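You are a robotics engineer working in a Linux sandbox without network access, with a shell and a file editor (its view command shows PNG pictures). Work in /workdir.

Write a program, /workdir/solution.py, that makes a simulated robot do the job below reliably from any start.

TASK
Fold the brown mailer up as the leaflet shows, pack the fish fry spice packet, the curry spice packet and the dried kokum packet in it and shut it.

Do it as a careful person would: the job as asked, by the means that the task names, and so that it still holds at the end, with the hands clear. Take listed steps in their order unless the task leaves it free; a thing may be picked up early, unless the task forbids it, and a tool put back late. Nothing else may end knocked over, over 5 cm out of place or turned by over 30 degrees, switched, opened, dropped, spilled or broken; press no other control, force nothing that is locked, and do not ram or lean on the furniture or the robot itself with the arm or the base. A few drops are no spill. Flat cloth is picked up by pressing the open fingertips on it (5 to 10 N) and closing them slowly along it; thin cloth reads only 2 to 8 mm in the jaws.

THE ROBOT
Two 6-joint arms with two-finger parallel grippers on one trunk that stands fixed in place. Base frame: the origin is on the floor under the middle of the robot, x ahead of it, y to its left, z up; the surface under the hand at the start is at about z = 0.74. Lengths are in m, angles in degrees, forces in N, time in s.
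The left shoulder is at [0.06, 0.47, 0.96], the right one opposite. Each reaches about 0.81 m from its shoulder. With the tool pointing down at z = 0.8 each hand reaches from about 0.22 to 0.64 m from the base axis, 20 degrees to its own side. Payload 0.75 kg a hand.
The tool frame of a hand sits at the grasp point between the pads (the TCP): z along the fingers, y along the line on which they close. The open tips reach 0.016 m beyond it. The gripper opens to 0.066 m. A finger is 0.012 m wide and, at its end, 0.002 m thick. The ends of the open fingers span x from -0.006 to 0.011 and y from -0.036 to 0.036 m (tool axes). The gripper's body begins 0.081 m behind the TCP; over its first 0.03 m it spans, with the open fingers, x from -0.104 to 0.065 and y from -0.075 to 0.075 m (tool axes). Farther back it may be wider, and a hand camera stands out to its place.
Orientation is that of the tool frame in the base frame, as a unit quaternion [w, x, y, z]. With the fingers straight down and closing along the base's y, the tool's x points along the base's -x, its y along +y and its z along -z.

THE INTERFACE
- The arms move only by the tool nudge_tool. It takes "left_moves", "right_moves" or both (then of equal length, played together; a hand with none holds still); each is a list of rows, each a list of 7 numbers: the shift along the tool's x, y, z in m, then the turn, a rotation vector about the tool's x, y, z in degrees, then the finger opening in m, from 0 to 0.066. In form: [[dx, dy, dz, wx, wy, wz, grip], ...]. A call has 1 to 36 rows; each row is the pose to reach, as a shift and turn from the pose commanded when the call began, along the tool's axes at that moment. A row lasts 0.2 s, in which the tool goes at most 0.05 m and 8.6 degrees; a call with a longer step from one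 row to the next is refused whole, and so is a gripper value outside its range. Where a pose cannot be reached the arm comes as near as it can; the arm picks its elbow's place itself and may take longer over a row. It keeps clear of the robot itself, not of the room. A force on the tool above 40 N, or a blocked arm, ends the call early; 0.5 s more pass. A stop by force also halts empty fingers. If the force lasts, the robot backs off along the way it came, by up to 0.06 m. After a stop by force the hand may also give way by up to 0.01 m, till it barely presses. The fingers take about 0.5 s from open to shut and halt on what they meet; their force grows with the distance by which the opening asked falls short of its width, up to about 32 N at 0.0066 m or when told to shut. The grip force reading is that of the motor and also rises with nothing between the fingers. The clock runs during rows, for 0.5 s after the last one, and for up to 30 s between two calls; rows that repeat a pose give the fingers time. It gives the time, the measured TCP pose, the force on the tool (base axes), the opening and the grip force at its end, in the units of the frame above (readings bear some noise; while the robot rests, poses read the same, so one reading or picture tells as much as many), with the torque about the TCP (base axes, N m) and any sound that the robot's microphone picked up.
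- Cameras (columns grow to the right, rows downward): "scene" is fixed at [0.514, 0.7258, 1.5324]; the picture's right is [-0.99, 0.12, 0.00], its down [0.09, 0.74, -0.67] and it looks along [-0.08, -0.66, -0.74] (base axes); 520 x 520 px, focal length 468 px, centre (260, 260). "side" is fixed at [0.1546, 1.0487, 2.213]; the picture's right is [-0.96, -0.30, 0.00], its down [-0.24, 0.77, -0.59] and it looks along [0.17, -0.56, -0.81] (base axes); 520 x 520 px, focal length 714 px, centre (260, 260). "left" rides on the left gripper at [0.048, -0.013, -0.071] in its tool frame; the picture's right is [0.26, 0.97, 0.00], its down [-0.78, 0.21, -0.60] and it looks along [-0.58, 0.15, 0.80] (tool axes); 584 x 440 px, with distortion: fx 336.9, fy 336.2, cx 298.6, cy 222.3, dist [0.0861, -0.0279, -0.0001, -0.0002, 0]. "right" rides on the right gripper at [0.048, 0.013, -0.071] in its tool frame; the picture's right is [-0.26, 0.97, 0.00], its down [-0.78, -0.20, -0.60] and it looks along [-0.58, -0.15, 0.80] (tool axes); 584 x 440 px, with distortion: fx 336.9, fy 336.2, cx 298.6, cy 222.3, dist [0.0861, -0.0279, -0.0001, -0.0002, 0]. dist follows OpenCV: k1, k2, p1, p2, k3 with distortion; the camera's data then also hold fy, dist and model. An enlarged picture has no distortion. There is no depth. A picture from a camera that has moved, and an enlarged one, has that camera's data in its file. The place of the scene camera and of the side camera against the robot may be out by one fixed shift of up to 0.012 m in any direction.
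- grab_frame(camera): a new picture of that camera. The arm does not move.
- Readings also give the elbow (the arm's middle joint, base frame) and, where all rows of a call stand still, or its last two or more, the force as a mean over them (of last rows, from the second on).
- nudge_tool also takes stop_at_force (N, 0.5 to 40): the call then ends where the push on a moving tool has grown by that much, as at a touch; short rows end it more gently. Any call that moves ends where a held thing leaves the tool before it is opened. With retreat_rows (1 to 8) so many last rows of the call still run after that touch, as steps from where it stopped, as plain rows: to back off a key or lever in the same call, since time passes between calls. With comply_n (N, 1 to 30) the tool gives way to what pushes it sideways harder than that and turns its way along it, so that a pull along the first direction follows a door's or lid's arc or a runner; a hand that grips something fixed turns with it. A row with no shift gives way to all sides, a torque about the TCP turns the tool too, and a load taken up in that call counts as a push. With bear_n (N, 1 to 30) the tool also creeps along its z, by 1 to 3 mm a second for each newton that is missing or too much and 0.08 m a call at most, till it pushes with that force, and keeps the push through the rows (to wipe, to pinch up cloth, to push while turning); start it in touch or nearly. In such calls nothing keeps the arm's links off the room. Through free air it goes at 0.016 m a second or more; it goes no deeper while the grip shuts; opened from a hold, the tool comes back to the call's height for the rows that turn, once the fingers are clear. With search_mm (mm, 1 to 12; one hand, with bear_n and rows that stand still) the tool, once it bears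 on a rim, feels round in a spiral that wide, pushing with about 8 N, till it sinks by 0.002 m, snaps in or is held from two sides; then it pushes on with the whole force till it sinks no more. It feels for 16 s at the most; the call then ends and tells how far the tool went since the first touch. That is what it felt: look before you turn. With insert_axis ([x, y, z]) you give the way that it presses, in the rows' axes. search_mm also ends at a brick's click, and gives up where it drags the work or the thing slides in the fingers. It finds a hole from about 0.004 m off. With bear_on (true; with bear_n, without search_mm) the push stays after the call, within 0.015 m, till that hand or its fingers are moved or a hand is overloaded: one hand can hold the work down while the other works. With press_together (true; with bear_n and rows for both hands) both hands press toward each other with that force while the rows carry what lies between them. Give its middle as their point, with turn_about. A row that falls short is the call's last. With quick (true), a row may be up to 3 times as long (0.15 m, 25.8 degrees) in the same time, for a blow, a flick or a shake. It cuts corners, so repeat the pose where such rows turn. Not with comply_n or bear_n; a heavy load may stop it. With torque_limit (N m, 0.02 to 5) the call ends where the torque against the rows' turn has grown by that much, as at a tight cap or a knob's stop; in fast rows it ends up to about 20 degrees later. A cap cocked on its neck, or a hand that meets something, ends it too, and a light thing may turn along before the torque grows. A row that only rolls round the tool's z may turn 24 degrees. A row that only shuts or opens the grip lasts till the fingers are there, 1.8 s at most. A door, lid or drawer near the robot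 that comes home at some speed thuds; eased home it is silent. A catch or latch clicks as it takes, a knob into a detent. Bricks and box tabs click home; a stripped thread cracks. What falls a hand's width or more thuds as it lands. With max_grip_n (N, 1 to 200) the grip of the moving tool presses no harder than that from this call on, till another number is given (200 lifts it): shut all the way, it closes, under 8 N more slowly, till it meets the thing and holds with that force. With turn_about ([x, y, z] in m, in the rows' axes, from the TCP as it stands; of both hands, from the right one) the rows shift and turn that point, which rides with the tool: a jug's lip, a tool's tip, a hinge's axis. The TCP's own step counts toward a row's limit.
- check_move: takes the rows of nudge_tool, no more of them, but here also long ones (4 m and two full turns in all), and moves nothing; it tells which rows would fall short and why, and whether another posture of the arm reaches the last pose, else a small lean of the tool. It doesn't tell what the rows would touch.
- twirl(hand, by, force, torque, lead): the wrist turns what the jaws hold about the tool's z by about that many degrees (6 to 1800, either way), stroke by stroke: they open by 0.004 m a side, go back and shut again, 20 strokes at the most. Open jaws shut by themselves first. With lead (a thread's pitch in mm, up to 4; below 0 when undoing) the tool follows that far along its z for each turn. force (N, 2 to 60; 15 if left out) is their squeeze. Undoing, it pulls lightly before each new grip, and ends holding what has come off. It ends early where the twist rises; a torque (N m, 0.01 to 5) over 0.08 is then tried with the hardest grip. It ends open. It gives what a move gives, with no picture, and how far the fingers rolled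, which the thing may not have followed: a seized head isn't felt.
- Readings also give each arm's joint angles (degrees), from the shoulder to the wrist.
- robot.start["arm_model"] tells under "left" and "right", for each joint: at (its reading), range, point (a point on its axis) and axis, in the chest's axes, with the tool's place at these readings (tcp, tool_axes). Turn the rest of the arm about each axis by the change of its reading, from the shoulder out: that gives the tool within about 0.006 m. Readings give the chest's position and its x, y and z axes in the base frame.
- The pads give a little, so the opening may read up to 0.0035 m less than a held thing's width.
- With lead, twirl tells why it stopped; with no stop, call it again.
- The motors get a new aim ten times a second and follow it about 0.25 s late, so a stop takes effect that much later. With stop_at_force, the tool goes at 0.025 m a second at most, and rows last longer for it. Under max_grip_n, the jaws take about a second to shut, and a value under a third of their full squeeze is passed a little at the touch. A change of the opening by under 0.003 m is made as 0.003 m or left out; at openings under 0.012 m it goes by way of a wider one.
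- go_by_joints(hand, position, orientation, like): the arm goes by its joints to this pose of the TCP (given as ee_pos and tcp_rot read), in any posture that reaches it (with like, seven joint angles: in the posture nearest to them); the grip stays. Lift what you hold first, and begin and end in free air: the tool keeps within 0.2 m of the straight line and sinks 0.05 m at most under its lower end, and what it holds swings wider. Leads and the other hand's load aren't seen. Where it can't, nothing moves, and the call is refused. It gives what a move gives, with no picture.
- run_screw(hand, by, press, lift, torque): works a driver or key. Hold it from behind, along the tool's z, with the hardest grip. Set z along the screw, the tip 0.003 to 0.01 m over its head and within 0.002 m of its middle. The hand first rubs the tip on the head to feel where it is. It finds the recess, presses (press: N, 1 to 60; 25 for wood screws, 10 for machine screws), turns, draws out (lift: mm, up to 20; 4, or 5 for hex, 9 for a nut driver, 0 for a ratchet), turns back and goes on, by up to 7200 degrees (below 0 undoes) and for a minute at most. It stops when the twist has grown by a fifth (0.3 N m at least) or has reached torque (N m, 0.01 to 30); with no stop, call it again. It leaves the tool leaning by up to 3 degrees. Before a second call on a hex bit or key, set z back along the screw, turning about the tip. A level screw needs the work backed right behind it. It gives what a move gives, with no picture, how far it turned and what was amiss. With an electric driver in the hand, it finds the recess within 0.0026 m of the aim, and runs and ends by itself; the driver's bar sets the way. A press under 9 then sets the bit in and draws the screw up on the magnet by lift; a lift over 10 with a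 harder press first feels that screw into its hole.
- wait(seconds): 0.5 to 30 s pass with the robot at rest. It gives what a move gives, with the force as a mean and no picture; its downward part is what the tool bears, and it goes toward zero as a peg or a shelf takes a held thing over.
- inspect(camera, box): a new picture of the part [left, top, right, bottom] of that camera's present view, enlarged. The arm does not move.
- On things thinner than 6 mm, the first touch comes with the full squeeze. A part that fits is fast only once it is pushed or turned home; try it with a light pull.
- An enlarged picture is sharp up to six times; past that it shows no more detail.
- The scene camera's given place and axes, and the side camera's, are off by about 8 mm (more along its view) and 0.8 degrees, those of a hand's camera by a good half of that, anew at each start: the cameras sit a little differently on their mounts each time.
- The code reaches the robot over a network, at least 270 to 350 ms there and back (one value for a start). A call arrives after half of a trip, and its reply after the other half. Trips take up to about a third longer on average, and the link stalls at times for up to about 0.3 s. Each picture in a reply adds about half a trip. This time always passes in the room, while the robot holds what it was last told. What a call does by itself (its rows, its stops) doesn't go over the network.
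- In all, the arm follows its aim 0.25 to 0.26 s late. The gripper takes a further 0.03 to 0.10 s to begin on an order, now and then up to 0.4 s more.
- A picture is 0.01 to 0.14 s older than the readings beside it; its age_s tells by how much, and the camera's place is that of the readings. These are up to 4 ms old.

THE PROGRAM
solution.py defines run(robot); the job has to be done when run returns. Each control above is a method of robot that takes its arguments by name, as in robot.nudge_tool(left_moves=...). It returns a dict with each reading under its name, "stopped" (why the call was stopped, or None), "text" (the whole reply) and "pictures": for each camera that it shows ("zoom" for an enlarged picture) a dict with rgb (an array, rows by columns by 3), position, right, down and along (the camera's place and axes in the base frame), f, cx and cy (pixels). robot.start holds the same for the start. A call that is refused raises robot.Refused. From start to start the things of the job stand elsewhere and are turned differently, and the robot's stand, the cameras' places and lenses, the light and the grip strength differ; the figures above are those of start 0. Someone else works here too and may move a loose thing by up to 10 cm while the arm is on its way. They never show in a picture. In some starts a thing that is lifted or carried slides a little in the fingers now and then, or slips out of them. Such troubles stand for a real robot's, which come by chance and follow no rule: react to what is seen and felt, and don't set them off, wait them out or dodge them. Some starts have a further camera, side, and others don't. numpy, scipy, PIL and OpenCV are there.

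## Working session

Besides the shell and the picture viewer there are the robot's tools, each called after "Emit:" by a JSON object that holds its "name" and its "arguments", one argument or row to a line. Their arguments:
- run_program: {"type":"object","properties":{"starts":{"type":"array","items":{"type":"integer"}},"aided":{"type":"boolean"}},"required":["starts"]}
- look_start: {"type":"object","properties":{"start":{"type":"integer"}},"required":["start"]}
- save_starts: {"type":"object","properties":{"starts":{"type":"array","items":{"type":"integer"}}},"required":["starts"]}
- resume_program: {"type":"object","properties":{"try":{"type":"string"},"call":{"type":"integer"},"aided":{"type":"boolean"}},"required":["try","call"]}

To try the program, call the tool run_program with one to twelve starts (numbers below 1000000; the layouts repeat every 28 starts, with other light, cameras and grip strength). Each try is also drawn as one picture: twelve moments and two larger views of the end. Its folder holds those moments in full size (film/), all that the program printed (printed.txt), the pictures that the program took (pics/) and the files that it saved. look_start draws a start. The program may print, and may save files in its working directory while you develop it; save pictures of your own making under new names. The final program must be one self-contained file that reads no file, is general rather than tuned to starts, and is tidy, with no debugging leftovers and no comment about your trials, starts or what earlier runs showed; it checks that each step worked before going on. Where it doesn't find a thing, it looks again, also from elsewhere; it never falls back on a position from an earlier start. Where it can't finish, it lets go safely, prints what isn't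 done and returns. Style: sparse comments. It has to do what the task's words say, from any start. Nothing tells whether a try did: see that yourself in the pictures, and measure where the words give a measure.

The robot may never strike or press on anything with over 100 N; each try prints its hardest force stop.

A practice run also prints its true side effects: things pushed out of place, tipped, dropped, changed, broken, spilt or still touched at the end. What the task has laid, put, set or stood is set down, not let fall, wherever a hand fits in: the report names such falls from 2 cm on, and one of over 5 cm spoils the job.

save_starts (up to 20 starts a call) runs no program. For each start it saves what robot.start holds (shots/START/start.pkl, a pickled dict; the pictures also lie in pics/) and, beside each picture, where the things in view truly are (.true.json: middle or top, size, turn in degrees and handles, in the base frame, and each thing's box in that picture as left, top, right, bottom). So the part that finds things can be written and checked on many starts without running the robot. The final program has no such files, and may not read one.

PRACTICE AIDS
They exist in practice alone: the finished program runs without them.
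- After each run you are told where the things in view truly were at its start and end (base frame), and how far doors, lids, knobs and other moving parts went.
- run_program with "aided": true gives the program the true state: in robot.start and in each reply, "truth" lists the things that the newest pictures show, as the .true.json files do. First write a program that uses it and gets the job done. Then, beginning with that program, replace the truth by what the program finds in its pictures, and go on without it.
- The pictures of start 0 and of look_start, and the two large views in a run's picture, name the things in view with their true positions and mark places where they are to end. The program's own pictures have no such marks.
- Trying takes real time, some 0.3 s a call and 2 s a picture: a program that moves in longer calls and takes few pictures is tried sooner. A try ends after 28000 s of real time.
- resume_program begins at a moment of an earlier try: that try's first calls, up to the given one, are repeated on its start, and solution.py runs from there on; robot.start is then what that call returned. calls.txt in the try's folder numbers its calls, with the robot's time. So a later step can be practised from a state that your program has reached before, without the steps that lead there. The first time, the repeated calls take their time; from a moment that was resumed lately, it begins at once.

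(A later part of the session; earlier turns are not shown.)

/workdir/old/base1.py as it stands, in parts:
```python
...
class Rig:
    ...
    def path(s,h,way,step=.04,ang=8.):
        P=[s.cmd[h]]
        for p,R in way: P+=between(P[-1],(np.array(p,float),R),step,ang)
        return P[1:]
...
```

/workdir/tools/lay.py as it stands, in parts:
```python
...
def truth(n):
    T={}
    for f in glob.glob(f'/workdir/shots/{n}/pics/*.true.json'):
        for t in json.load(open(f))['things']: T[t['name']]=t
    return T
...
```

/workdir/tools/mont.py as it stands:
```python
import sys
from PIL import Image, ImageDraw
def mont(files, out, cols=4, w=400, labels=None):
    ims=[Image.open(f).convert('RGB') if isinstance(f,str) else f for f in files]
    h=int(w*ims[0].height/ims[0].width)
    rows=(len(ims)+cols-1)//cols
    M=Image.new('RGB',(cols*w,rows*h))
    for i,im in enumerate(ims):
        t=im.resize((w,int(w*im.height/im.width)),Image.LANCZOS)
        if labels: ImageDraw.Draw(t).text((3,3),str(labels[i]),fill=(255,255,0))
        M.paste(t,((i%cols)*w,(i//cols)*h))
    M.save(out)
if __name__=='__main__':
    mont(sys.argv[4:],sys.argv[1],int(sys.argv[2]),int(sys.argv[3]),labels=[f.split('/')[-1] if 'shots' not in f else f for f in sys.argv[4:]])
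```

```bash
cd /workdir; ls start0 start0/pics pics view | head -80; cat tools/model.py; cat tools/dry.py; cat tools/sv.py
```

```text
pics:

start0:
pics

start0/pics:
000_left.json
000_left.png
000_right.json
000_right.png
000_scene.json
000_scene.png
000_side.json
000_side.png

view:
m1.png
m2.png
import sys; sys.path.insert(0,'/workdir/tools')
from b import *
from PIL import Image, ImageDraw
def _panels():
    P={'base':(None,None,None,[(-.0515,-.103),(.0515,-.103),(.0515,.103),(-.0515,.103)])}
    rect=lambda x0,x1,y0,y1:[(x0,y0),(x1,y0),(x1,y1),(x0,y1)]
    P['front']=('base',(-.0515,0),(0,1),rect(-.125,-.0515,-.1,.1))
    P['back']=('base',(.0515,0),(0,-1),rect(.0515,.125,-.1,.1))
    P['lid']=('back',(.125,0),(0,-1),rect(.125,.224,-.0924,.0924))
    P['tuck']=('lid',(.224,0),(0,-1),[(.224,-.088),(.272,-.088),(.286,-.082),(.292,-.068),(.292,.068),(.286,.082),(.272,.088),(.224,.088)])
    for n,s in (('l',1),('r',-1)):
        m=lambda Q,k=1:[(k*x,s*y) for x,y in Q]
        ear=[(.0545,.1),(.1225,.1),(.1225,.12),(.105,.148),(.0545,.148)]
        P[n+'fe']=('front',(0,s*.1),(s,0),m(ear,-1)); P[n+'be']=('back',(0,s*.1),(s,0),m(ear))
        P[n+'out']=('base',(0,s*.1032),(s,0),m(rect(-.053,.053,.1032,.1763)))
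        P[n+'top']=(n+'out',(0,s*.1763),(s,0),m(rect(-.049,.049,.1763,.1833)))
        P[n+'in']=(n+'top',(0,s*.1833),(s,0),m([(-.049,.1833),(.049,.1833),(.0465,.2555),(-.0465,.2555)]))
        P[n+'wing']=('lid',(0,s*.0924),(s,0),m([(.127,.0924),(.217,.0924),(.194,.156),(.17,.155),(.143,.126)]))
    return P
PANELS=_panels()
def frames(A):
    F={}
    for n,(par,piv,ax,poly) in PANELS.items():
        if par is None: F[n]=(np.eye(3),np.array([0,0,.0015])); continue
        R,t=F[par]; Q=Rv(np.radians(A.get(n,0))*np.array([*ax,0.])); p=np.array([*piv,0.])
        F[n]=(R@Q,t+R@(p-Q@p))
    return F
def _hp(poly):
    V=np.array(poly); E=np.roll(V,-1,0)-V; N=np.c_[E[:,1],-E[:,0]]; N/=np.linalg.norm(N,axis=1)[:,None]
    if (N@(V.mean(0))-(N*V).sum(1)).max()>0: N=-N
    return N,(N*V).sum(1)
HP={n:_hp(p[3]) for n,p in PANELS.items()}
def pdist(X,F,n):
    R,t=F[n]; L=(X-t)@R; N,c=HP[n]; d=(L[...,:2]@N.T-c).max(-1); z=np.abs(L[...,2])-.0015
    return np.where((d<0)&(z<0),np.maximum(d,z),np.hypot(np.maximum(d,0),np.maximum(z,0)))
def _box(x,y,z,h):
    ax=[np.linspace(a,b,int(np.ceil((b-a)/h))+1) for a,b in(x,y,z)]; G=np.stack(np.meshgrid(*ax,indexing='ij'),-1).reshape(-1,3)
    on=sum((G[:,i]==ax[i][0])|(G[:,i]==ax[i][-1]) for i in range(3))
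    return G[on>=2]
def cloud(w,hand='left',h=.005):
    P=[];S=[]
    for s in np.arange(0,.0971,h*.8):
        x0,x1=-.006-.316*min(s,.076),.006+.276*min(s,.076); y0,y1=w/2+.052*s,w/2+.002+.36*min(s,.065)
        for k in(1,-1):
            for x in(x0,(x0+x1)/2,x1):
                for y in(y0,y1): P.append([x,k*y,.016-s]); S.append(s)
    cy=-.013*SIDE[hand]
    B=np.vstack([_box((-.025,.025),(-.075,.075),(-.107,-.081),h),_box((-.04,.03),(-.035,.035),(-.14,-.107),h*1.5),_box((-.108,-.06),(-.022,.022),(-.14,-.09),h),_box((-.06,-.03),(-.022,.022),(-.14,-.11),h*1.5),_box((.04,.065),(cy-.018,cy+.018),(-.097,-.071),h),_box((-.03,.03),(-.035,.035),(-.225,-.14),h*2)])
    return np.vstack([P,B]),np.r_[S,np.full(len(B),.1)]
def clear(p,R,w,A,hand='left',skip=.012,only=None):
    C,S=cloud(w,hand); X=p+C@R.T; F=frames(A); X=X[S>=skip]
    d={n:pdist(X,F,n).min() for n in PANELS}; d['table']=X[:,2].min()
    return d
def show(scenes,out='/workdir/view/m1.png',views=((0,0),(90,0),(0,90)),px=220,k=520,c=(0,0,.1)):
    im=Image.new('RGB',(px*len(scenes),px*len(views)),'white'); D=ImageDraw.Draw(im)
    for i,(A,hands,*lab) in enumerate(scenes):
        F=frames(A)
        for j,(az,el) in enumerate(views):
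            V=Rz(az)@Ry(el); f=lambda X:[(i*px+px/2-k*q[1],j*px+px/2-k*q[2]) for q in (np.atleast_2d(X)-c)@V]
            for n,pp in PANELS.items():
                R,t=F[n]; Q=f(np.c_[pp[3],np.zeros(len(pp[3]))]@R.T+t); D.line(Q+Q[:1],fill=(160,90,0))
            for p,R,w,h in hands:
                for u,v in f(p+cloud(w,h)[0]@R.T): D.point((u,v),fill=(0,0,200) if h=='left' else (0,120,0))
        if lab: D.text((i*px+3,3),str(lab[0]),fill='black')
    im.save(out)
def plan(way,hand,c,yaw,azs=range(-180,180,15),tilts=range(0,71,10),rolls=range(-180,180,45),cap=.02,lam=.00004,ign=()):
    """way: (tip point in box frame, tip offset y, opening, angles, ignored panels)"""
    G=[(a,t,r) for a in azs for t in tilts for r in rolls if t>0 or a==list(azs)[0] or (a-list(azs)[0])<45]
    Rs=np.array([tool(*g) for g in G]); M=Rz(yaw); cost=[]; Q=[]; info=[]
    for P,y,w,A,ig in way:
        C,S=cloud(w,hand,.008); keep=S>=.008; sl=np.arange(.002,.05,.002); C=np.vstack([C[keep]-[0,y,.016],np.outer(sl,[0,0,-1])]); S=np.r_[S[keep],sl]; F=frames(A)
        q=[ik(hand,np.array(c)+M@(np.array(P)-R@[0,y,.016]),M@R) for R in Rs]; ok=np.array([x is not None and 12<x[4]<115 and abs(x[5])<160 and abs(x[3])<160 and x[2]>20 for x in q])
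        X=(np.array(P)+np.einsum('gij,nj->gni',Rs[ok],C)).astype('f4'); allow=np.clip(S/.1,.05,1)
        d=X[...,2]/allow; W=X@M.T+c
        d=np.minimum(d,np.maximum(W[...,0]-.18,W[...,2]-.83)/allow)
        d=np.minimum(d,(.62+.4*X[...,2]-W[...,0])/allow)
        for n in PANELS:
            d=np.minimum(d,pdist(X,F,n)/allow+(S<.09)*(n in ig))
        cl=np.full(len(G),-9.); cl[ok]=d.min(1); info.append(cl)
        cost.append(np.where(ok,np.maximum(cap-cl,0)**2/cap,9)); Q.append(np.array([x if x is not None else np.zeros(6) for x in q]))
    acc=cost[0]; back=[]
    for i in range(1,len(way)):
        T=lam*np.sqrt(((Q[i][:,None]-Q[i-1][None])**2).sum(-1)); tot=acc[None]+T+T*T/.004; back.append(tot.argmin(1)); acc=tot.min(1)+cost[i]
    j=acc.argmin(); path=[j]
    for b in back[::-1]: j=b[j]; path.append(j)
    path=path[::-1]
    for i,j in enumerate(path): print(np.array(way[i][0]).round(3),G[j],'clr %.0f best %.0f'%(info[i][j]*1e3,info[i].max()*1e3),Q[i][j].round(0))
    return [G[j] for j in path]
def on(A,n,x,y,z=0):
    R,t=frames(A)[n]; return R@[x,y,z]+t
import sys,pickle,json,glob,os,runpy,numpy as np
sys.path.insert(0,'/workdir/tools')
from b import *
class Fake:
    class Refused(Exception): pass
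    def __init__(s,n):
        s.start=pickle.load(open(f'/workdir/shots/{n}/start.pkl','rb')); T={}
        for f in glob.glob(f'/workdir/shots/{n}/pics/*.true.json'):
            for t in json.load(open(f))['things']: T[t['name']]=t
        for t in T.values():
            pass
        if len(sys.argv)>2: T['brown mailer'].update(centre=[*map(float,sys.argv[2:4]),.741],yaw=float(sys.argv[4])-90)
        s.start['truth']=list(T.values()); s.c={h:(np.array(s.start[h+'_ee_pos']),quatR(s.start[h+'_tcp_rot'])) for h in SIDE}; s.w={h:.066 for h in SIDE}; s.n=0; s.t=0
    def rep(s):
        r=dict(s.start); s.n+=1; r['stopped']=None; r['clock']=s.t
        for h,(p,R) in s.c.items():
            low=min((p+R@[0,y*(s.w[h]/2+.001),.016])[2] for y in(1,-1)); d=max(0,.745-low)
            x,y,z,w=Rot.from_matrix(R).as_quat()
            r[h+'_ee_pos']=list(p+[0,0,d]); r[h+'_tcp_rot']=[w,x,y,z]; r[h+'_contact_force']=[0,0,round(d*2000,1)]; r[h+'_width']=s.w[h]
            q=ik(h,p,R)
            if q is not None: r[h+'_joint angles']=list(np.insert(q,2,0))
        return r
    def nudge_tool(s,left_moves=None,right_moves=None,**k):
        for h,m in(('left',left_moves),('right',right_moves)):
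            if m:
                m=np.array(m); s.t+=(len(m)*.2+.85)/(1+(left_moves is not None and right_moves is not None)); assert len(m)<=36; d=np.diff(np.r_[np.zeros((1,7)),m],axis=0)
                if not k.get('quick'): assert np.linalg.norm(d[:,:3],axis=1).max()<=.05
                p,R=s.c[h]; s.c[h]=(p+R@m[-1,:3],R@Rv(np.radians(m[-1,3:6]))); s.w[h]=m[-1,6]
        return s.rep()
    def go_by_joints(s,hand,position,orientation,like=None): s.c[hand]=(np.array(position),quatR(orientation)); return s.rep()
    def check_move(s,**k): return {'text':''}
    def wait(s,seconds): return s.rep()
    def grab_frame(s,camera): return {'pictures':{camera:s.start['pictures'][camera]},'truth':s.start['truth']}
    def inspect(s,camera,box): return s.grab_frame(camera)
os.makedirs('/tmp/dry',exist_ok=True); os.chdir('/tmp/dry')
f=Fake(int(sys.argv[1])); runpy.run_path('/workdir/solution.py')['run'](f); print('dry',f.n,'calls %.0f s'%f.t); n=open('notes.txt').read(); print(n[n.find('File')-3:] if 'File' in n else 'ok')
import pickle,sys,glob; sys.path.insert(0,'/workdir/tools')
from mont import mont
from PIL import Image
d=sorted(glob.glob('/workdir/runs/*'))[-1] if sys.argv[1]=='l' else glob.glob('/workdir/runs/%03d_*'%int(sys.argv[1]))[0]
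S=pickle.load(open(d+'/shots.pkl','rb'))
cols=int(sys.argv[2]); w=int(sys.argv[3])
if len(sys.argv)>4: S=eval(sys.argv[4])
ims=[]
for s in S:
    im=Image.fromarray(s['pic']['rgb']); k=min(584/im.width,500/im.height); im=im.resize((int(im.width*k),int(im.height*k))); B=Image.new('RGB',(584,500)); B.paste(im); ims.append(B)
mont(ims,'/workdir/view/m1.png',cols,w,[f"{s['n']} {s['cam']}" for s in S])
```

View /workdir/start0/pics/000_scene.png

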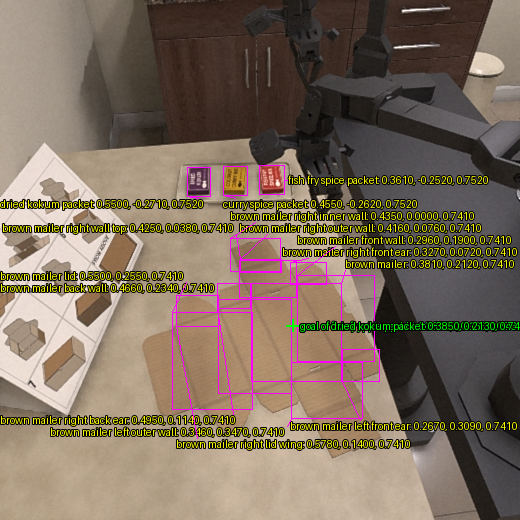

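```bash
cd /workdir; python3 - <<'E'
import json
d=json.load(open('shots/0/pics/000_scene.true.json'))
print(d.keys())
for t in d['things']: print({k:v for k,v in t.items() if k not in('box',)})
E
cat tools/b.py tools/lay.py; ls runs/017_start12; ./nt 017 2
```

```text
dict_keys(['time_s', 'things'])
{'name': 'brown mailer', 'centre': [0.381, 0.212, 0.741], 'size': [0.206, 0.103, 0.003], 'yaw': -76.0, 'tilt': 0, 'foot_top_z': [0.74, 0.743]}
{'name': 'fish fry spice packet', 'centre': [0.361, -0.252, 0.752], 'size': [0.1, 0.056, 0.016], 'yaw': -93.0, 'tilt': 0, 'foot_top_z': [0.744, 0.76]}
{'name': 'brown mailer inside', 'top': [0.385, 0.213, 0.743], 'size': [0.162, 0.076], 'yaw': -76.0}
{'name': 'curry spice packet', 'centre': [0.455, -0.262, 0.752], 'size': [0.1, 0.056, 0.016], 'yaw': -100.0, 'tilt': 0, 'foot_top_z': [0.744, 0.76]}
{'name': 'dried kokum packet', 'centre': [0.55, -0.271, 0.752], 'size': [0.1, 0.056, 0.016], 'yaw': -94.0, 'tilt': 0, 'foot_top_z': [0.744, 0.76]}
{'name': 'brown mailer right front ear', 'centre': [0.327, 0.072, 0.741], 'handles': [[0.335, 0.056, 0.741]], 'moves': 'turns', 'axis': [-0.97, -0.25, 0.0], 'pivot': [0.32, 0.093, 0.741], 'now': -0.0, 'shut_open': [90.0, 0.0]}
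{'name': 'brown mailer right outer wall', 'centre': [0.416, 0.076, 0.741], 'moves': 'turns', 'axis': [-0.97, -0.25, 0.0], 'pivot': [0.407, 0.112, 0.741], 'now': -0.0, 'shut_open': [90.0, 0.0]}
{'name': 'brown mailer front wall', 'centre': [0.296, 0.19, 0.741], 'moves': 'turns', 'axis': [-0.25, 0.97, 0.0], 'pivot': [0.331, 0.199, 0.741], 'now': -0.0, 'shut_open': [90.0, 0.0]}
{'name': 'brown mailer right wall top', 'centre': [0.425, 0.038, 0.741], 'moves': 'turns', 'axis': [-0.97, -0.25, 0.0], 'pivot': [0.425, 0.041, 0.741], 'now': 0.0, 'shut_open': [90.0, 0.0]}
{'name': 'brown mailer right inner wall', 'centre': [0.435, 0.0, 0.741], 'handles': [[0.442, -0.028, 0.741]], 'moves': 'turns', 'axis': [-0.97, -0.25, 0.0], 'pivot': [0.426, 0.034, 0.741], 'now': 0.0, 'shut_open': [90.0, 0.0]}
{'name': 'brown mailer right back ear', 'centre': [0.495, 0.114, 0.741], 'handles': [[0.496, 0.097, 0.741]], 'moves': 'turns', 'axis': [-0.97, -0.25, 0.0], 'pivot': [0.492, 0.137, 0.741], 'now': 0.0, 'shut_open': [90.0, 0.0]}
{'name': 'brown mailer back wall', 'centre': [0.466, 0.234, 0.741], 'moves': 'turns', 'axis': [0.25, -0.97, 0.0], 'pivot': [0.431, 0.225, 0.741], 'now': -0.0, 'shut_open': [90.0, 0.0]}
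{'name': 'brown mailer left front ear', 'centre': [0.267, 0.309, 0.741], 'handles': [[0.266, 0.326, 0.741]], 'moves': 'turns', 'axis': [0.97, 0.25, 0.0], 'pivot': [0.27, 0.287, 0.741], 'now': -0.0, 'shut_open': [90.0, 0.0]}
{'name': 'brown mailer left outer wall', 'centre': [0.346, 0.347, 0.741], 'moves': 'turns', 'axis': [0.97, 0.25, 0.0], 'pivot': [0.355, 0.312, 0.741], 'now': -0.0, 'shut_open': [90.0, 0.0]}
{'name': 'brown mailer right lid wing', 'centre': [0.578, 0.14, 0.741], 'handles': [[0.594, 0.113, 0.741]], 'moves': 'turns', 'axis': [-0.97, -0.25, 0.0], 'pivot': [0.571, 0.165, 0.741], 'now': 0.0, 'shut_open': [90.0, 0.0]}
{'name': 'brown mailer lid', 'centre': [0.55, 0.255, 0.741], 'moves': 'turns', 'axis': [0.25, -0.97, 0.0], 'pivot': [0.502, 0.243, 0.741], 'now': -0.0, 'shut_open': [90.0, 0.0]}
import numpy as np, cv2, pickle, time
from scipy.spatial.transform import Rotation as Rot
np.set_printoptions(precision=4,suppress=True,linewidth=200)
def quatR(q): return Rot.from_quat([q[1],q[2],q[3],q[0]]).as_matrix()
def rv(R): return Rot.from_matrix(R).as_rotvec()
def Rv(v): return Rot.from_rotvec(v).as_matrix()
def Rz(a): return Rv([0,0,np.radians(a)])
def Ry(a): return Rv([0,np.radians(a),0])
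def Rx(a): return Rv([np.radians(a),0,0])
DOWN=np.diag([-1.,1,-1])
class Rig:
    def __init__(s,robot):
        s.robot=robot; s.r=robot.start; s.log=[]
        s.cmd={h:s.pose(h) for h in('left','right')}
        s.grip={h:min(.066,s.r[h+'_width']) for h in('left','right')}
    def pose(s,h): return np.array(s.r[h+'_ee_pos']),quatR(s.r[h+'_tcp_rot'])
    def rec(s,tag,r):
        if 'left_ee_pos' in r: s.r=r
        d={k:v for k,v in r.items() if k!='pictures'}; d['tag']=tag; d['cmd']=dict(s.cmd); d['pics']=list(r.get('pictures',{}))
        s.log.append(d); pickle.dump(s.log,open('log.pkl','wb'))
        return r
    def move(s,h,p,R=None,grip=None,step=.03,ang=7,hold=0,**kw):
        p0,R0=s.cmd[h]; R=R0 if R is None else R; p=np.array(p,float)
        if grip is not None: s.grip[h]=grip
        w=rv(R0.T@R); n=int(max(1,np.ceil(np.linalg.norm(p-p0)/step),np.ceil(np.degrees(np.linalg.norm(w))/ang)))
        rows=[[*(R0.T@(p-p0)*i/n),*np.degrees(w*i/n),s.grip[h]] for i in range(1,n+1)]
        rows+=[rows[-1]]*hold
        rows=[[float(x) for x in r] for r in rows]
        r=s.robot.nudge_tool(**{h+'_moves':rows},**kw); s.cmd[h]=(p,R); s.rec('move',r)
        q,Q=s.pose(h)
        print(len(s.log),h,'t',r['clock'],'cmd',p,'err',(q-p)*1000,np.degrees(rv(Q@R.T)).round(1),'F',r[h+'_contact_force'],'w',r[h+'_width'],r['stopped'],list(r.get('pictures',{})))
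        return r
def tool(az,tilt=0,roll=0): return Rz(az)@Ry(-tilt)@DOWN@Rz(roll)
def snap(g,cam,box=None):
    r=g.robot.grab_frame(camera=cam) if box is None else g.robot.inspect(camera=cam,box=box)
    p=list(r['pictures'].values())[0]
    g.shots=getattr(g,'shots',[])+[dict(cam=cam,box=box,pic=p,r={k:v for k,v in g.r.items() if k!='pictures'},cmd=dict(g.cmd),truth=r.get('truth'))]
    return p
def dump(g): pickle.dump(getattr(g,'shots',[]),open('shots.pkl','wb'))
SIDE={'left':1,'right':-1}
L1,A1,L2,L3=0.30594,np.radians(11.31),0.3,0.1996
def shoulder(h): return np.array([.06,.47*SIDE[h],.96])
def fk(h,q):
    s=SIDE[h]
    B=Rz(-s*q[0]); U=B@Ry(q[1]); e=shoulder(h)+U@np.array([.06,0,.3])
    F=U@Ry(q[2]); w=e+F@np.array([0,0,L2])
    T=F@Rz(-s*q[3])@Ry(q[4])@Rz(-s*q[5])
    return w+T[:,2]*L3,T,e,w
def ik(h,p,R,flip=False):
    s=SIDE[h]; d=p-R[:,2]*L3-shoulder(h); az=np.degrees(np.arctan2(d[1],d[0])); D=np.linalg.norm(d)
    if D>L1+L2-1e-4: return None
    up=np.arctan2(np.hypot(d[0],d[1]),d[2])
    q2=np.degrees(up-np.arccos((L1*L1+D*D-L2*L2)/(2*L1*D))-A1)
    f=np.degrees(up+np.arccos((L2*L2+D*D-L1*L1)/(2*L2*D)))
    a,b,c=Rot.from_matrix((Rz(az)@Ry(f)).T@R).as_euler('ZYZ',degrees=True)
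    if flip: a,b,c=(a%360)-180,-b,(c%360)-180
    q=np.array([-s*az,q2,f-q2,-s*a,b,-s*c])
    return q if np.all(q>[-172,-100,5,-172,-102,-172]) and np.all(q<[172,68,175,172,123,172]) else None
def joints(r,h): return np.array(r[h+'_joint angles'])[[0,1,3,4,5,6]]
def jac(h,q):
    p,R=fk(h,q)[:2]; J=np.zeros((6,6))
    for i in range(6):
        a,B=fk(h,q+np.eye(6)[i]*.01)[:2]; J[:,i]=np.r_[a-p,rv(B@R.T)]/np.radians(.01)
    return J
import sys; sys.path.insert(0,'/workdir/tools')
from top import *
def truth(n):
    T={}
    for f in glob.glob(f'/workdir/shots/{n}/pics/*.true.json'):
        for t in json.load(open(f))['things']: T[t['name']]=t
    return T
if __name__=='__main__':
    ims=[];L=[];res=.0035
    for s in range(28):
        d=pickle.load(open(f'shots/{s}/start.pkl','rb')); T=truth(s)
        im=top(d['pictures']['side'],x0=.05,x1=1.0,y0=-.5,y1=.7,res=res)
        f=lambda x,y:(int((.7-y)/res),int((1.0-x)/res))
        t=T.get('narrow parcel tray')
        if t:
            a=np.radians(t['yaw']); R=np.array([[np.cos(a),-np.sin(a)],[np.sin(a),np.cos(a)]])
            P=[f(*(np.array(t['centre'][:2])+R@[i*.08,j*.15])) for i,j in((1,1),(1,-1),(-1,-1),(-1,1))]
            cv2.polylines(im,[np.array(P)],True,(255,0,0),1)
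        ims.append(Image.fromarray(im)); L.append(s)
    mont(ims,'view/m1.png',6,330,L)
calls.txt
film
film.png
log.pkl
log.txt
notes.txt
pics
printed.txt
shots.pkl
solution.py
== 017_start12
8 17s slid | 321 169 -1 6/0 
10 20s slid | 323 170 0 6/0 
20 34s pried | 327 172 -1 4/0 lwing=45
23 36s wing | 327 172 -1 4/0 lwing=18
31 48s under | 329 170 -1 3/0 lwing=44
32 50s back 15 | 335 170 3 0/2 lwing=58 rbe=2 rfe=2 rout=2
33 52s back 30 | 336 167 25 0/13 back=4 lwing=40 rbe=8 rfe=8 rout=10 rtop=2
35 54s back 45 | 335 170 0 0/0 lwing=26
36 55s back 60 | 335 170 0 0/0 lwing=26
37 56s back 75 | 335 170 0 0/0 lwing=26
38 58s back 90 | 335 170 0 0/0 lwing=26
40 59s back 105 | 335 170 0 0/0 
41 60s back 120 | 335 170 0 0/0 
42 62s back 135 | 335 170 0 0/0 
43 63s back 148 | 335 170 0 0/0 
44 71s held | 335 170 0 0/0 
46 73s free | 335 170 -1 0/0 lwing=26
50 79s before | 335 169 -1 0/0 
51 82s lid -20 | 335 169 -1 0/0 lwing=26
52 84s lid -45 | 335 169 -1 0/0 lwing=26
53 85s lid -70 | 335 169 -1 0/0 lwing=26
54 86s lid -95 | 335 169 -1 0/0 lwing=26
56 90s end | 335 169 -1 0/0 
== 017_start3
8 15s slid | 384 202 0 12/0 
10 18s slid | 383 202 0 12/0 
^^^^^^^^^^^^^^
 File "solution.py", line 287, in hold
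 arm.go(self.at(arm, (x, y, z + .012), lean), dwell=.2)
 ~~~~~~^^^^^^^^^^^^^^^^^^^^^^^^^^^^^^^^^^^^^^^^^^^^^^^^^^
 File "solution.py", line 141, in go
 self.rig.play({self: (start, self.rows(poses, **options))})
 ~~~~~~~~~^^^^^^^^^^^^^^^^^^
 File "solution.py", line 135, in rows
 rows += between(rows[-1], self.command(pose, now), .049 * quick, 8.5 * quick)
 ~~~~~~~~~~~~^^^^^^^^^^^
 File "solution.py", line 114, in command
 raise Trouble(f'the {self.name} hand cannot reach {pose[0].round(2)}')
<run_path>.Trouble: the right hand cannot reach [.43 .13 .77]
```

```bash
cd /workdir; sed 's/\(left\|right\) joints allow[^|]*|/|/' runs/017_start12/log.txt | sed 's/  */ /g; s/\[ /[/g; s/ \]/]/g' | head -46 | cut -c1-150; python3 - <<'E'
import sys; sys.path.insert(0,'tools')
from lay import *
for n in range(28):
    T=truth(n); m=T['brown mailer']; t=T.get('narrow parcel tray')
    P=[T[k]['centre'][:2] for k in T if 'packet' in k]
    print(n,m['centre'][:2],(m['yaw']+180)%180-90,'tray',t and (t['centre'][:2],t['yaw']),'pk ymax',max(p[1] for p in P))
E
```

```text
1 2s l [328 300 944] [41.3 271.1 -100.] F [2 -2 0] w66 | 257 34 -1 -11/0 
2 4s r [300 -152 948] [-88. 182.5 -102.4] F [-1 0 1] w66 | 257 34 -1 -11/0 
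3 6s l [432 49 859] [-2.6 -2.9 0.2] F [-2 2 0] w0 | 257 34 -1 -11/0 
4 8s r [319 -109 857] [2.3 -0.4 0.5] F [1 0 1] w0 | 257 34 -1 -11/0 
5 10s l [432 50 771] [-2.5 -2.1 0.2] F [0 0 1] w0 | 257 34 -1 -11/0 
5 10s r [318 -107 770] [1.1 1.8 2.2] F [-1 -1 1] w0 | 257 34 -1 -11/0 
6 11s l [431 53 759] [-3.8 1.4 0.1] F [-4 4 11] w0 | 258 35 0 -11/0 
6 11s r [320 -107 766] [3.4 2.3 9.9] F [-8 -11 25] w0 | 258 35 0 -11/0 
7 12s l [431 54 759] [-0.3 0.5 0.4] F [4 -4 1] w0 | 258 35 0 -11/0 
7 12s r [319 -106 766] [-0.8 0.9 0.1] F [-1 1 3] w0 | 258 35 0 -11/0 
8 17s l [474 292 758] [-3.6 -1.6 -0.9] F [2 -4 2] w0 | 321 169 -1 6/0 
8 17s r [394 108 756] [-3.8 -6.2 -10.3] F [-4 -5 1] w0 | 321 169 -1 6/0 
## 8 17s slid | 321 169 -1 6/0 
9 18s l [478 294 758] [-3.3 -0.9 -0.6] F [-4 2 6] w0 | 323 171 0 6/0 
9 18s r [398 115 756] [-3.4 -5.6 -9.6] F [-4 -6 2] w0 | 323 171 0 6/0 
10 20s l [478 294 857] [-0.1 -0.4 -1.4] F [1 0 -3] w0 | 323 170 0 6/0 
10 20s r [398 115 859] [0. 0.1 2.5] F [0 1 -2] w0 | 323 170 0 6/0 
## 10 20s slid | 323 170 0 6/0 
11 21s r [357 95 857] [-1. 0.9 1.7] F [4 6 -2] w0 | 323 170 0 6/0 
12 23s r [356 95 770] [-1.3 0.6 2.3] F [-2 -4 2] w0 | 323 170 0 6/0 
13 25s r [355 93 755] [-2.8 -0.8 -0.6] F [-3 -6 8] w0 | 324 171 -1 6/0 
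14 26s r [355 93 755] [-2.4 -0.6 -0.1] F [-2 -4 16] w0 | 324 171 -1 6/0 
16 28s l [492 324 842] [1.1 0.8 0.5] F [-4 0 0] w66 | 324 171 -1 6/0 
17 29s l [491 324 771] [-0. 1.2 -0.3] F [0 0 1] w66 | 324 171 -1 6/0 
18 31s l [488 324 762] [-3.2 1.2 0.5] F [-2 1 10] w66 | 324 171 -1 6/0 
19 32s l [493 313 763] [1.1 -1.7 1.4] F [0 10 1] w66 | 325 172 -1 5/0 
20 34s l [498 293 808] [2.8 -4.1 1.9] F [4 5 1] w66 | 327 172 -1 4/0 lwing=45
## 20 34s pried | 327 172 -1 4/0 lwing=45
21 35s l [494 301 806] [0.1 -0.3 0.9] F [4 -1 -2] w66 | 327 172 -1 4/0 lwing=18
22 36s l [490 334 817] [-0.6 2.4 1.7] F [3 -1 -2] w66 | 327 172 -1 4/0 lwing=18
## 23 36s wing | 327 172 -1 4/0 lwing=18
24 38s r [356 93 774] [-1.7 -1.2 -0.5] F [2 3 -2] w0 | 326 171 0 4/0 lwing=18
25 40s r [339 8 855] [0.3 -3.4 0.1] F [2 3 -1] w0 | 326 171 0 4/0 lwing=18
26 41s r [340 10 769] [1.3 -2. 1.4] F [-2 -3 2] w0 | 326 171 0 4/0 lwing=18
27 42s r [342 13 761] [2.8 1.1 6.1] F [-5 -5 15] w0 | 328 174 -1 4/0 lwing=18
28 44s r [340 9 762] [0.9 -2.3 0.1] F [3 5 5] w0 | 327 171 0 4/0 lwing=18
29 46s l [496 365 760] [-0.1 2.2 2.3] F [-5 2 4] w0 | 327 171 -1 4/0 lwing=18
30 48s l [494 314 786] [2.5 7.9 -0.8] F [0 1 1] w0 | 329 170 -1 3/0 lwing=44
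## 31 48s under | 329 170 -1 3/0 lwing=44
32 50s l [496 288 783] [3.7 8.5 1.1] F [-2 2 2] w0 | 335 170 3 0/2 lwing=58 rbe=2 rfe=2 rout=2
## 32 50s back 15 | 335 170 3 0/2 lwing=58 rbe=2 rfe=2 rout=2
33 52s l [482 279 812] [4.9 8.3 1.2] F [1 2 -3] w0 | 336 167 25 0/13 back=4 lwing=40 rbe=8 rfe=8 rout=10 rtop=2
## 33 52s back 30 | 336 167 25 0/13 back=4 lwing=40 rbe=8 rfe=8 rout=10 rtop=2
35 54s l [456 269 835] [0.8 0.1 2.3] F [1 -1 -2] w0 | 335 170 0 0/0 lwing=26
## 35 54s back 45 | 335 170 0 0/0 lwing=26
36 55s l [432 266 848] [0.2 0.4 1.7] F [-3 0 1] w0 | 335 170 0 0/0 lwing=26
0 [0.381, 0.212] 14.0 tray None pk ymax -0.252
1 [0.398, 0.212] 29.0 tray ([0.497, -0.212], -131.0) pk ymax -0.15
2 [0.364, 0.18] 2.0 tray ([0.42, -0.269], 40.0) pk ymax -0.197
3 [0.4, 0.159] 21.0 tray None pk ymax -0.285
4 [0.293, 0.215] 30.0 tray ([0.384, -0.217], 36.0) pk ymax -0.141
5 [0.388, 0.196] 25.0 tray None pk ymax -0.199
6 [0.376, 0.271] -22.0 tray ([0.524, -0.255], -82.0) pk ymax -0.241
7 [0.33, 0.129] 26.0 tray ([0.512, -0.336], -96.0) pk ymax -0.326
8 [0.391, 0.277] -9.0 tray ([0.424, -0.172], 10.0) pk ymax -0.078
9 [0.328, 0.069] -15.0 tray ([0.499, -0.316], -55.0) pk ymax -0.261
10 [0.337, 0.225] 17.0 tray ([0.395, -0.155], -84.0) pk ymax -0.146
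11 [0.342, 0.041] -4.0 tray ([0.459, -0.307], -84.0) pk ymax -0.296
12 [0.257, 0.034] -11.0 tray ([0.402, -0.29], 78.0) pk ymax -0.271
13 [0.31, 0.157] -15.0 tray ([0.452, -0.19], -78.0) pk ymax -0.17
14 [0.347, 0.155] 23.0 tray None pk ymax -0.178
15 [0.278, 0.075] 12.0 tray ([0.411, -0.332], -115.0) pk ymax -0.292
16 [0.308, 0.189] -37.0 tray None pk ymax -0.201
17 [0.309, 0.199] 15.0 tray None pk ymax -0.201
18 [0.451, 0.259] 20.0 tray ([0.529, -0.207], 64.0) pk ymax -0.165
19 [0.308, 0.117] -16.0 tray ([0.38, -0.327], 160.0) pk ymax -0.238
20 [0.38, 0.21] 12.0 tray ([0.382, -0.217], -98.0) pk ymax -0.203
21 [0.273, 0.084] 18.0 tray ([0.479, -0.332], 116.0) pk ymax -0.291
22 [0.32, 0.203] 8.0 tray None pk ymax -0.182
23 [0.397, 0.313] -21.0 tray ([0.322, -0.164], 3.0) pk ymax -0.069
24 [0.358, 0.204] 36.0 tray ([0.498, -0.277], -103.0) pk ymax -0.256
25 [0.376, 0.14] 28.0 tray None pk ymax -0.174
26 [0.324, 0.173] -8.0 tray ([0.378, -0.27], -26.0) pk ymax -0.184
27 [0.289, 0.238] -3.0 tray None pk ymax -0.127
```

```bash
cd /workdir; python3 - <<'E'
import pickle
S=pickle.load(open('runs/005_start11/shots.pkl','rb'))
print(len(S),[(s['cam'],s['box']) for s in S][:40]); p=S[0]['pic']; print({k:(v if k!='rgb' else v.shape) for k,v in p.items()})
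E
python3 tools/sv.py 5 4 400 'S[:12]'
```

```text
36 [('left', None), ('left', [0, 0, 304, 230]), ('left', [0, 110, 304, 340]), ('left', [0, 210, 304, 440]), ('left', [140, 0, 444, 230]), ('left', [140, 110, 444, 340]), ('left', [140, 210, 444, 440]), ('left', [280, 0, 584, 230]), ('left', [280, 110, 584, 340]), ('left', [280, 210, 584, 440]), ('left', None), ('left', None), ('left', None), ('left', None), ('left', None), ('left', None), ('left', None), ('left', None), ('left', None), ('left', None), ('right', None), ('right', None), ('right', None), ('right', None), ('right', None), ('right', None), ('right', None), ('right', None), ('right', None), ('right', None), ('right', None), ('left', None), ('right', None), ('left', None), ('right', None), ('left', None)]
{'position': array([0.2272, 0.1156, 1.131 ]), 'right': array([0.5809, 0.8114, 0.0648]), 'down': array([ 0.7375, -0.5583,  0.3801]), 'along': array([ 0.3445, -0.173 , -0.9227]), 'f': 336.9, 'cx': 298.6, 'cy': 222.3, 'fy': 336.2, 'dist': array([ 0.0861, -0.0279, -0.0001, -0.0002,  0.    ]), 'model': 'radial', 'age_s': 0.019, 'rgb': (440, 584, 3)}Traceback (most recent call last):
  File "/workdir/tools/sv.py", line 11, in <module>
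    mont(ims,'/workdir/view/m1.png',cols,w,[f"{s['n']} {s['cam']}" for s in S])
                                               ~^^^^^
KeyError: 'n'
```

View /workdir/view/m1.png

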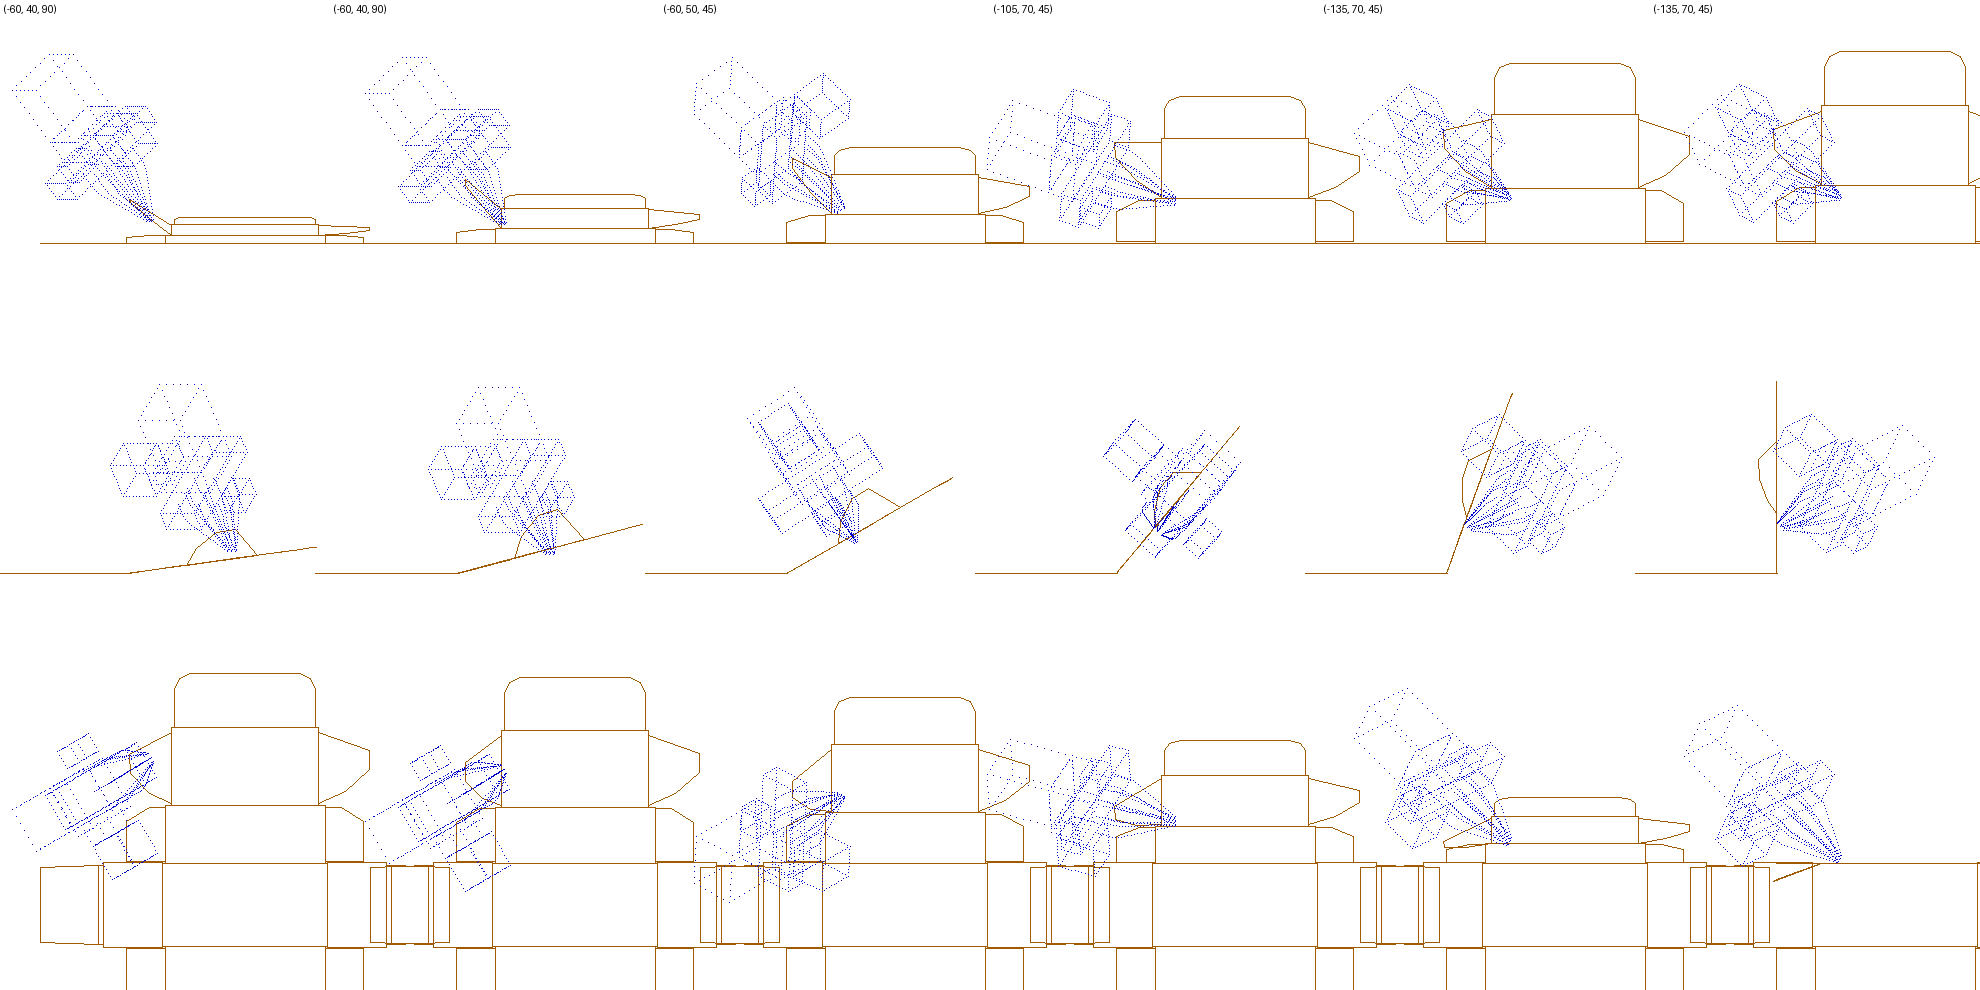

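```bash
cd /workdir; sed -i "s/{s\['n'\]}/{s.get('n','')}/" tools/sv.py; python3 tools/sv.py 5 4 360 'S[:1]+S[10:21]'
```

```text
(no output)
```

View /workdir/view/m1.png

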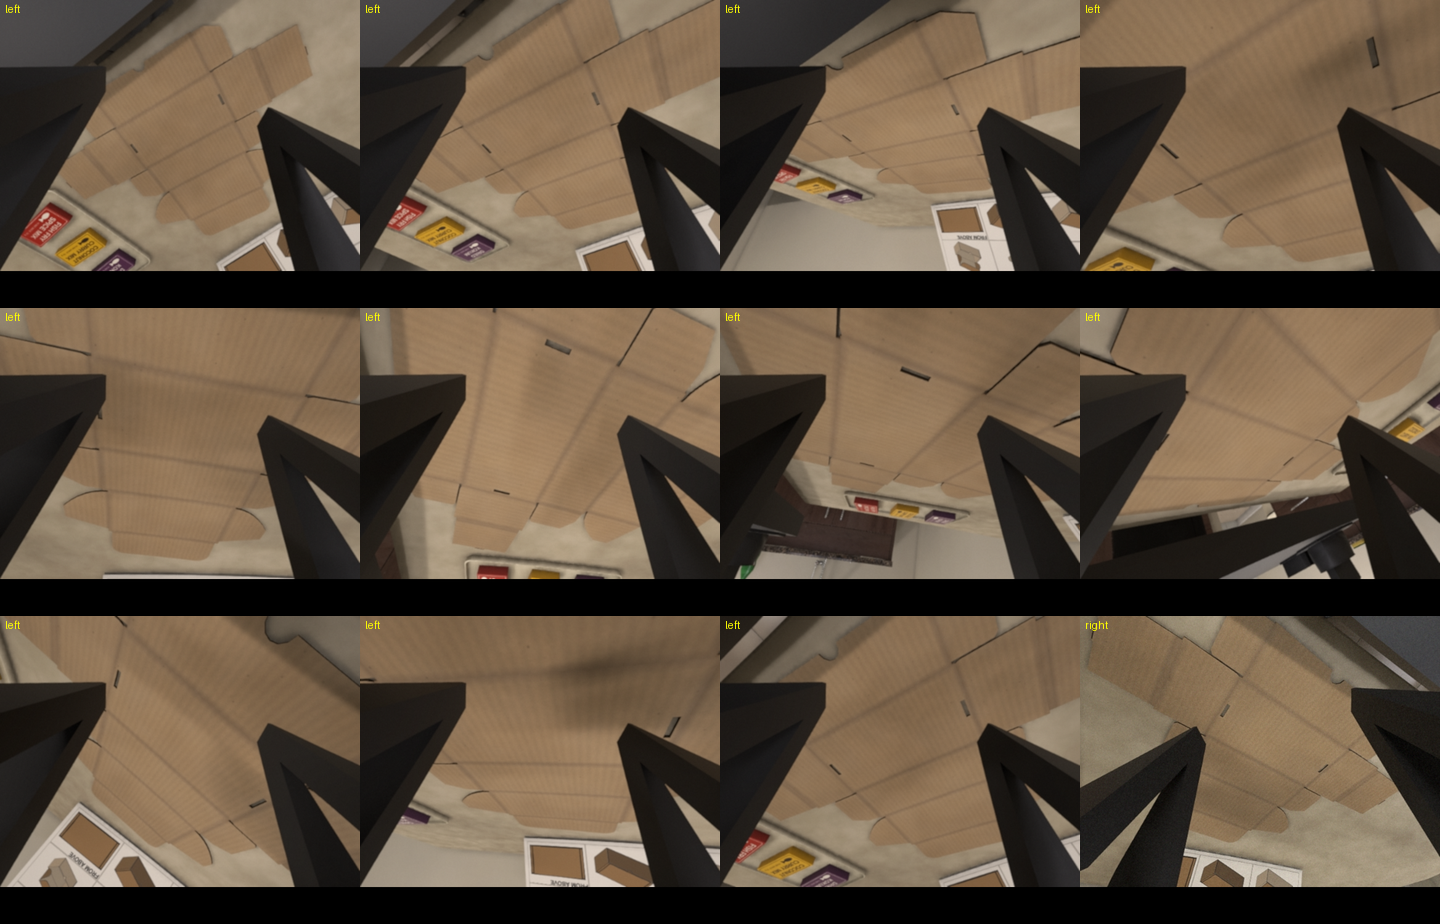

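```bash
cd /workdir; cat tools/mont.py; python3 - <<'E'
import sys,pickle; sys.path.insert(0,'tools')
from mont import mont
from PIL import Image
ims=[Image.fromarray(pickle.load(open(f'shots/{n}/start.pkl','rb'))['pictures']['scene']['rgb']) for n in range(28)]
mont(ims,'view/m1.png',7,220,list(range(28)))
E
```

```text
import sys
from PIL import Image, ImageDraw
def mont(files, out, cols=4, w=400, labels=None):
    ims=[Image.open(f).convert('RGB') if isinstance(f,str) else f for f in files]
    h=int(w*ims[0].height/ims[0].width)
    rows=(len(ims)+cols-1)//cols
    M=Image.new('RGB',(cols*w,rows*h))
    for i,im in enumerate(ims):
        t=im.resize((w,int(w*im.height/im.width)),Image.LANCZOS)
        if labels: ImageDraw.Draw(t).text((3,3),str(labels[i]),fill=(255,255,0))
        M.paste(t,((i%cols)*w,(i//cols)*h))
    M.save(out)
if __name__=='__main__':
    mont(sys.argv[4:],sys.argv[1],int(sys.argv[2]),int(sys.argv[3]),labels=[f.split('/')[-1] if 'shots' not in f else f for f in sys.argv[4:]])
```

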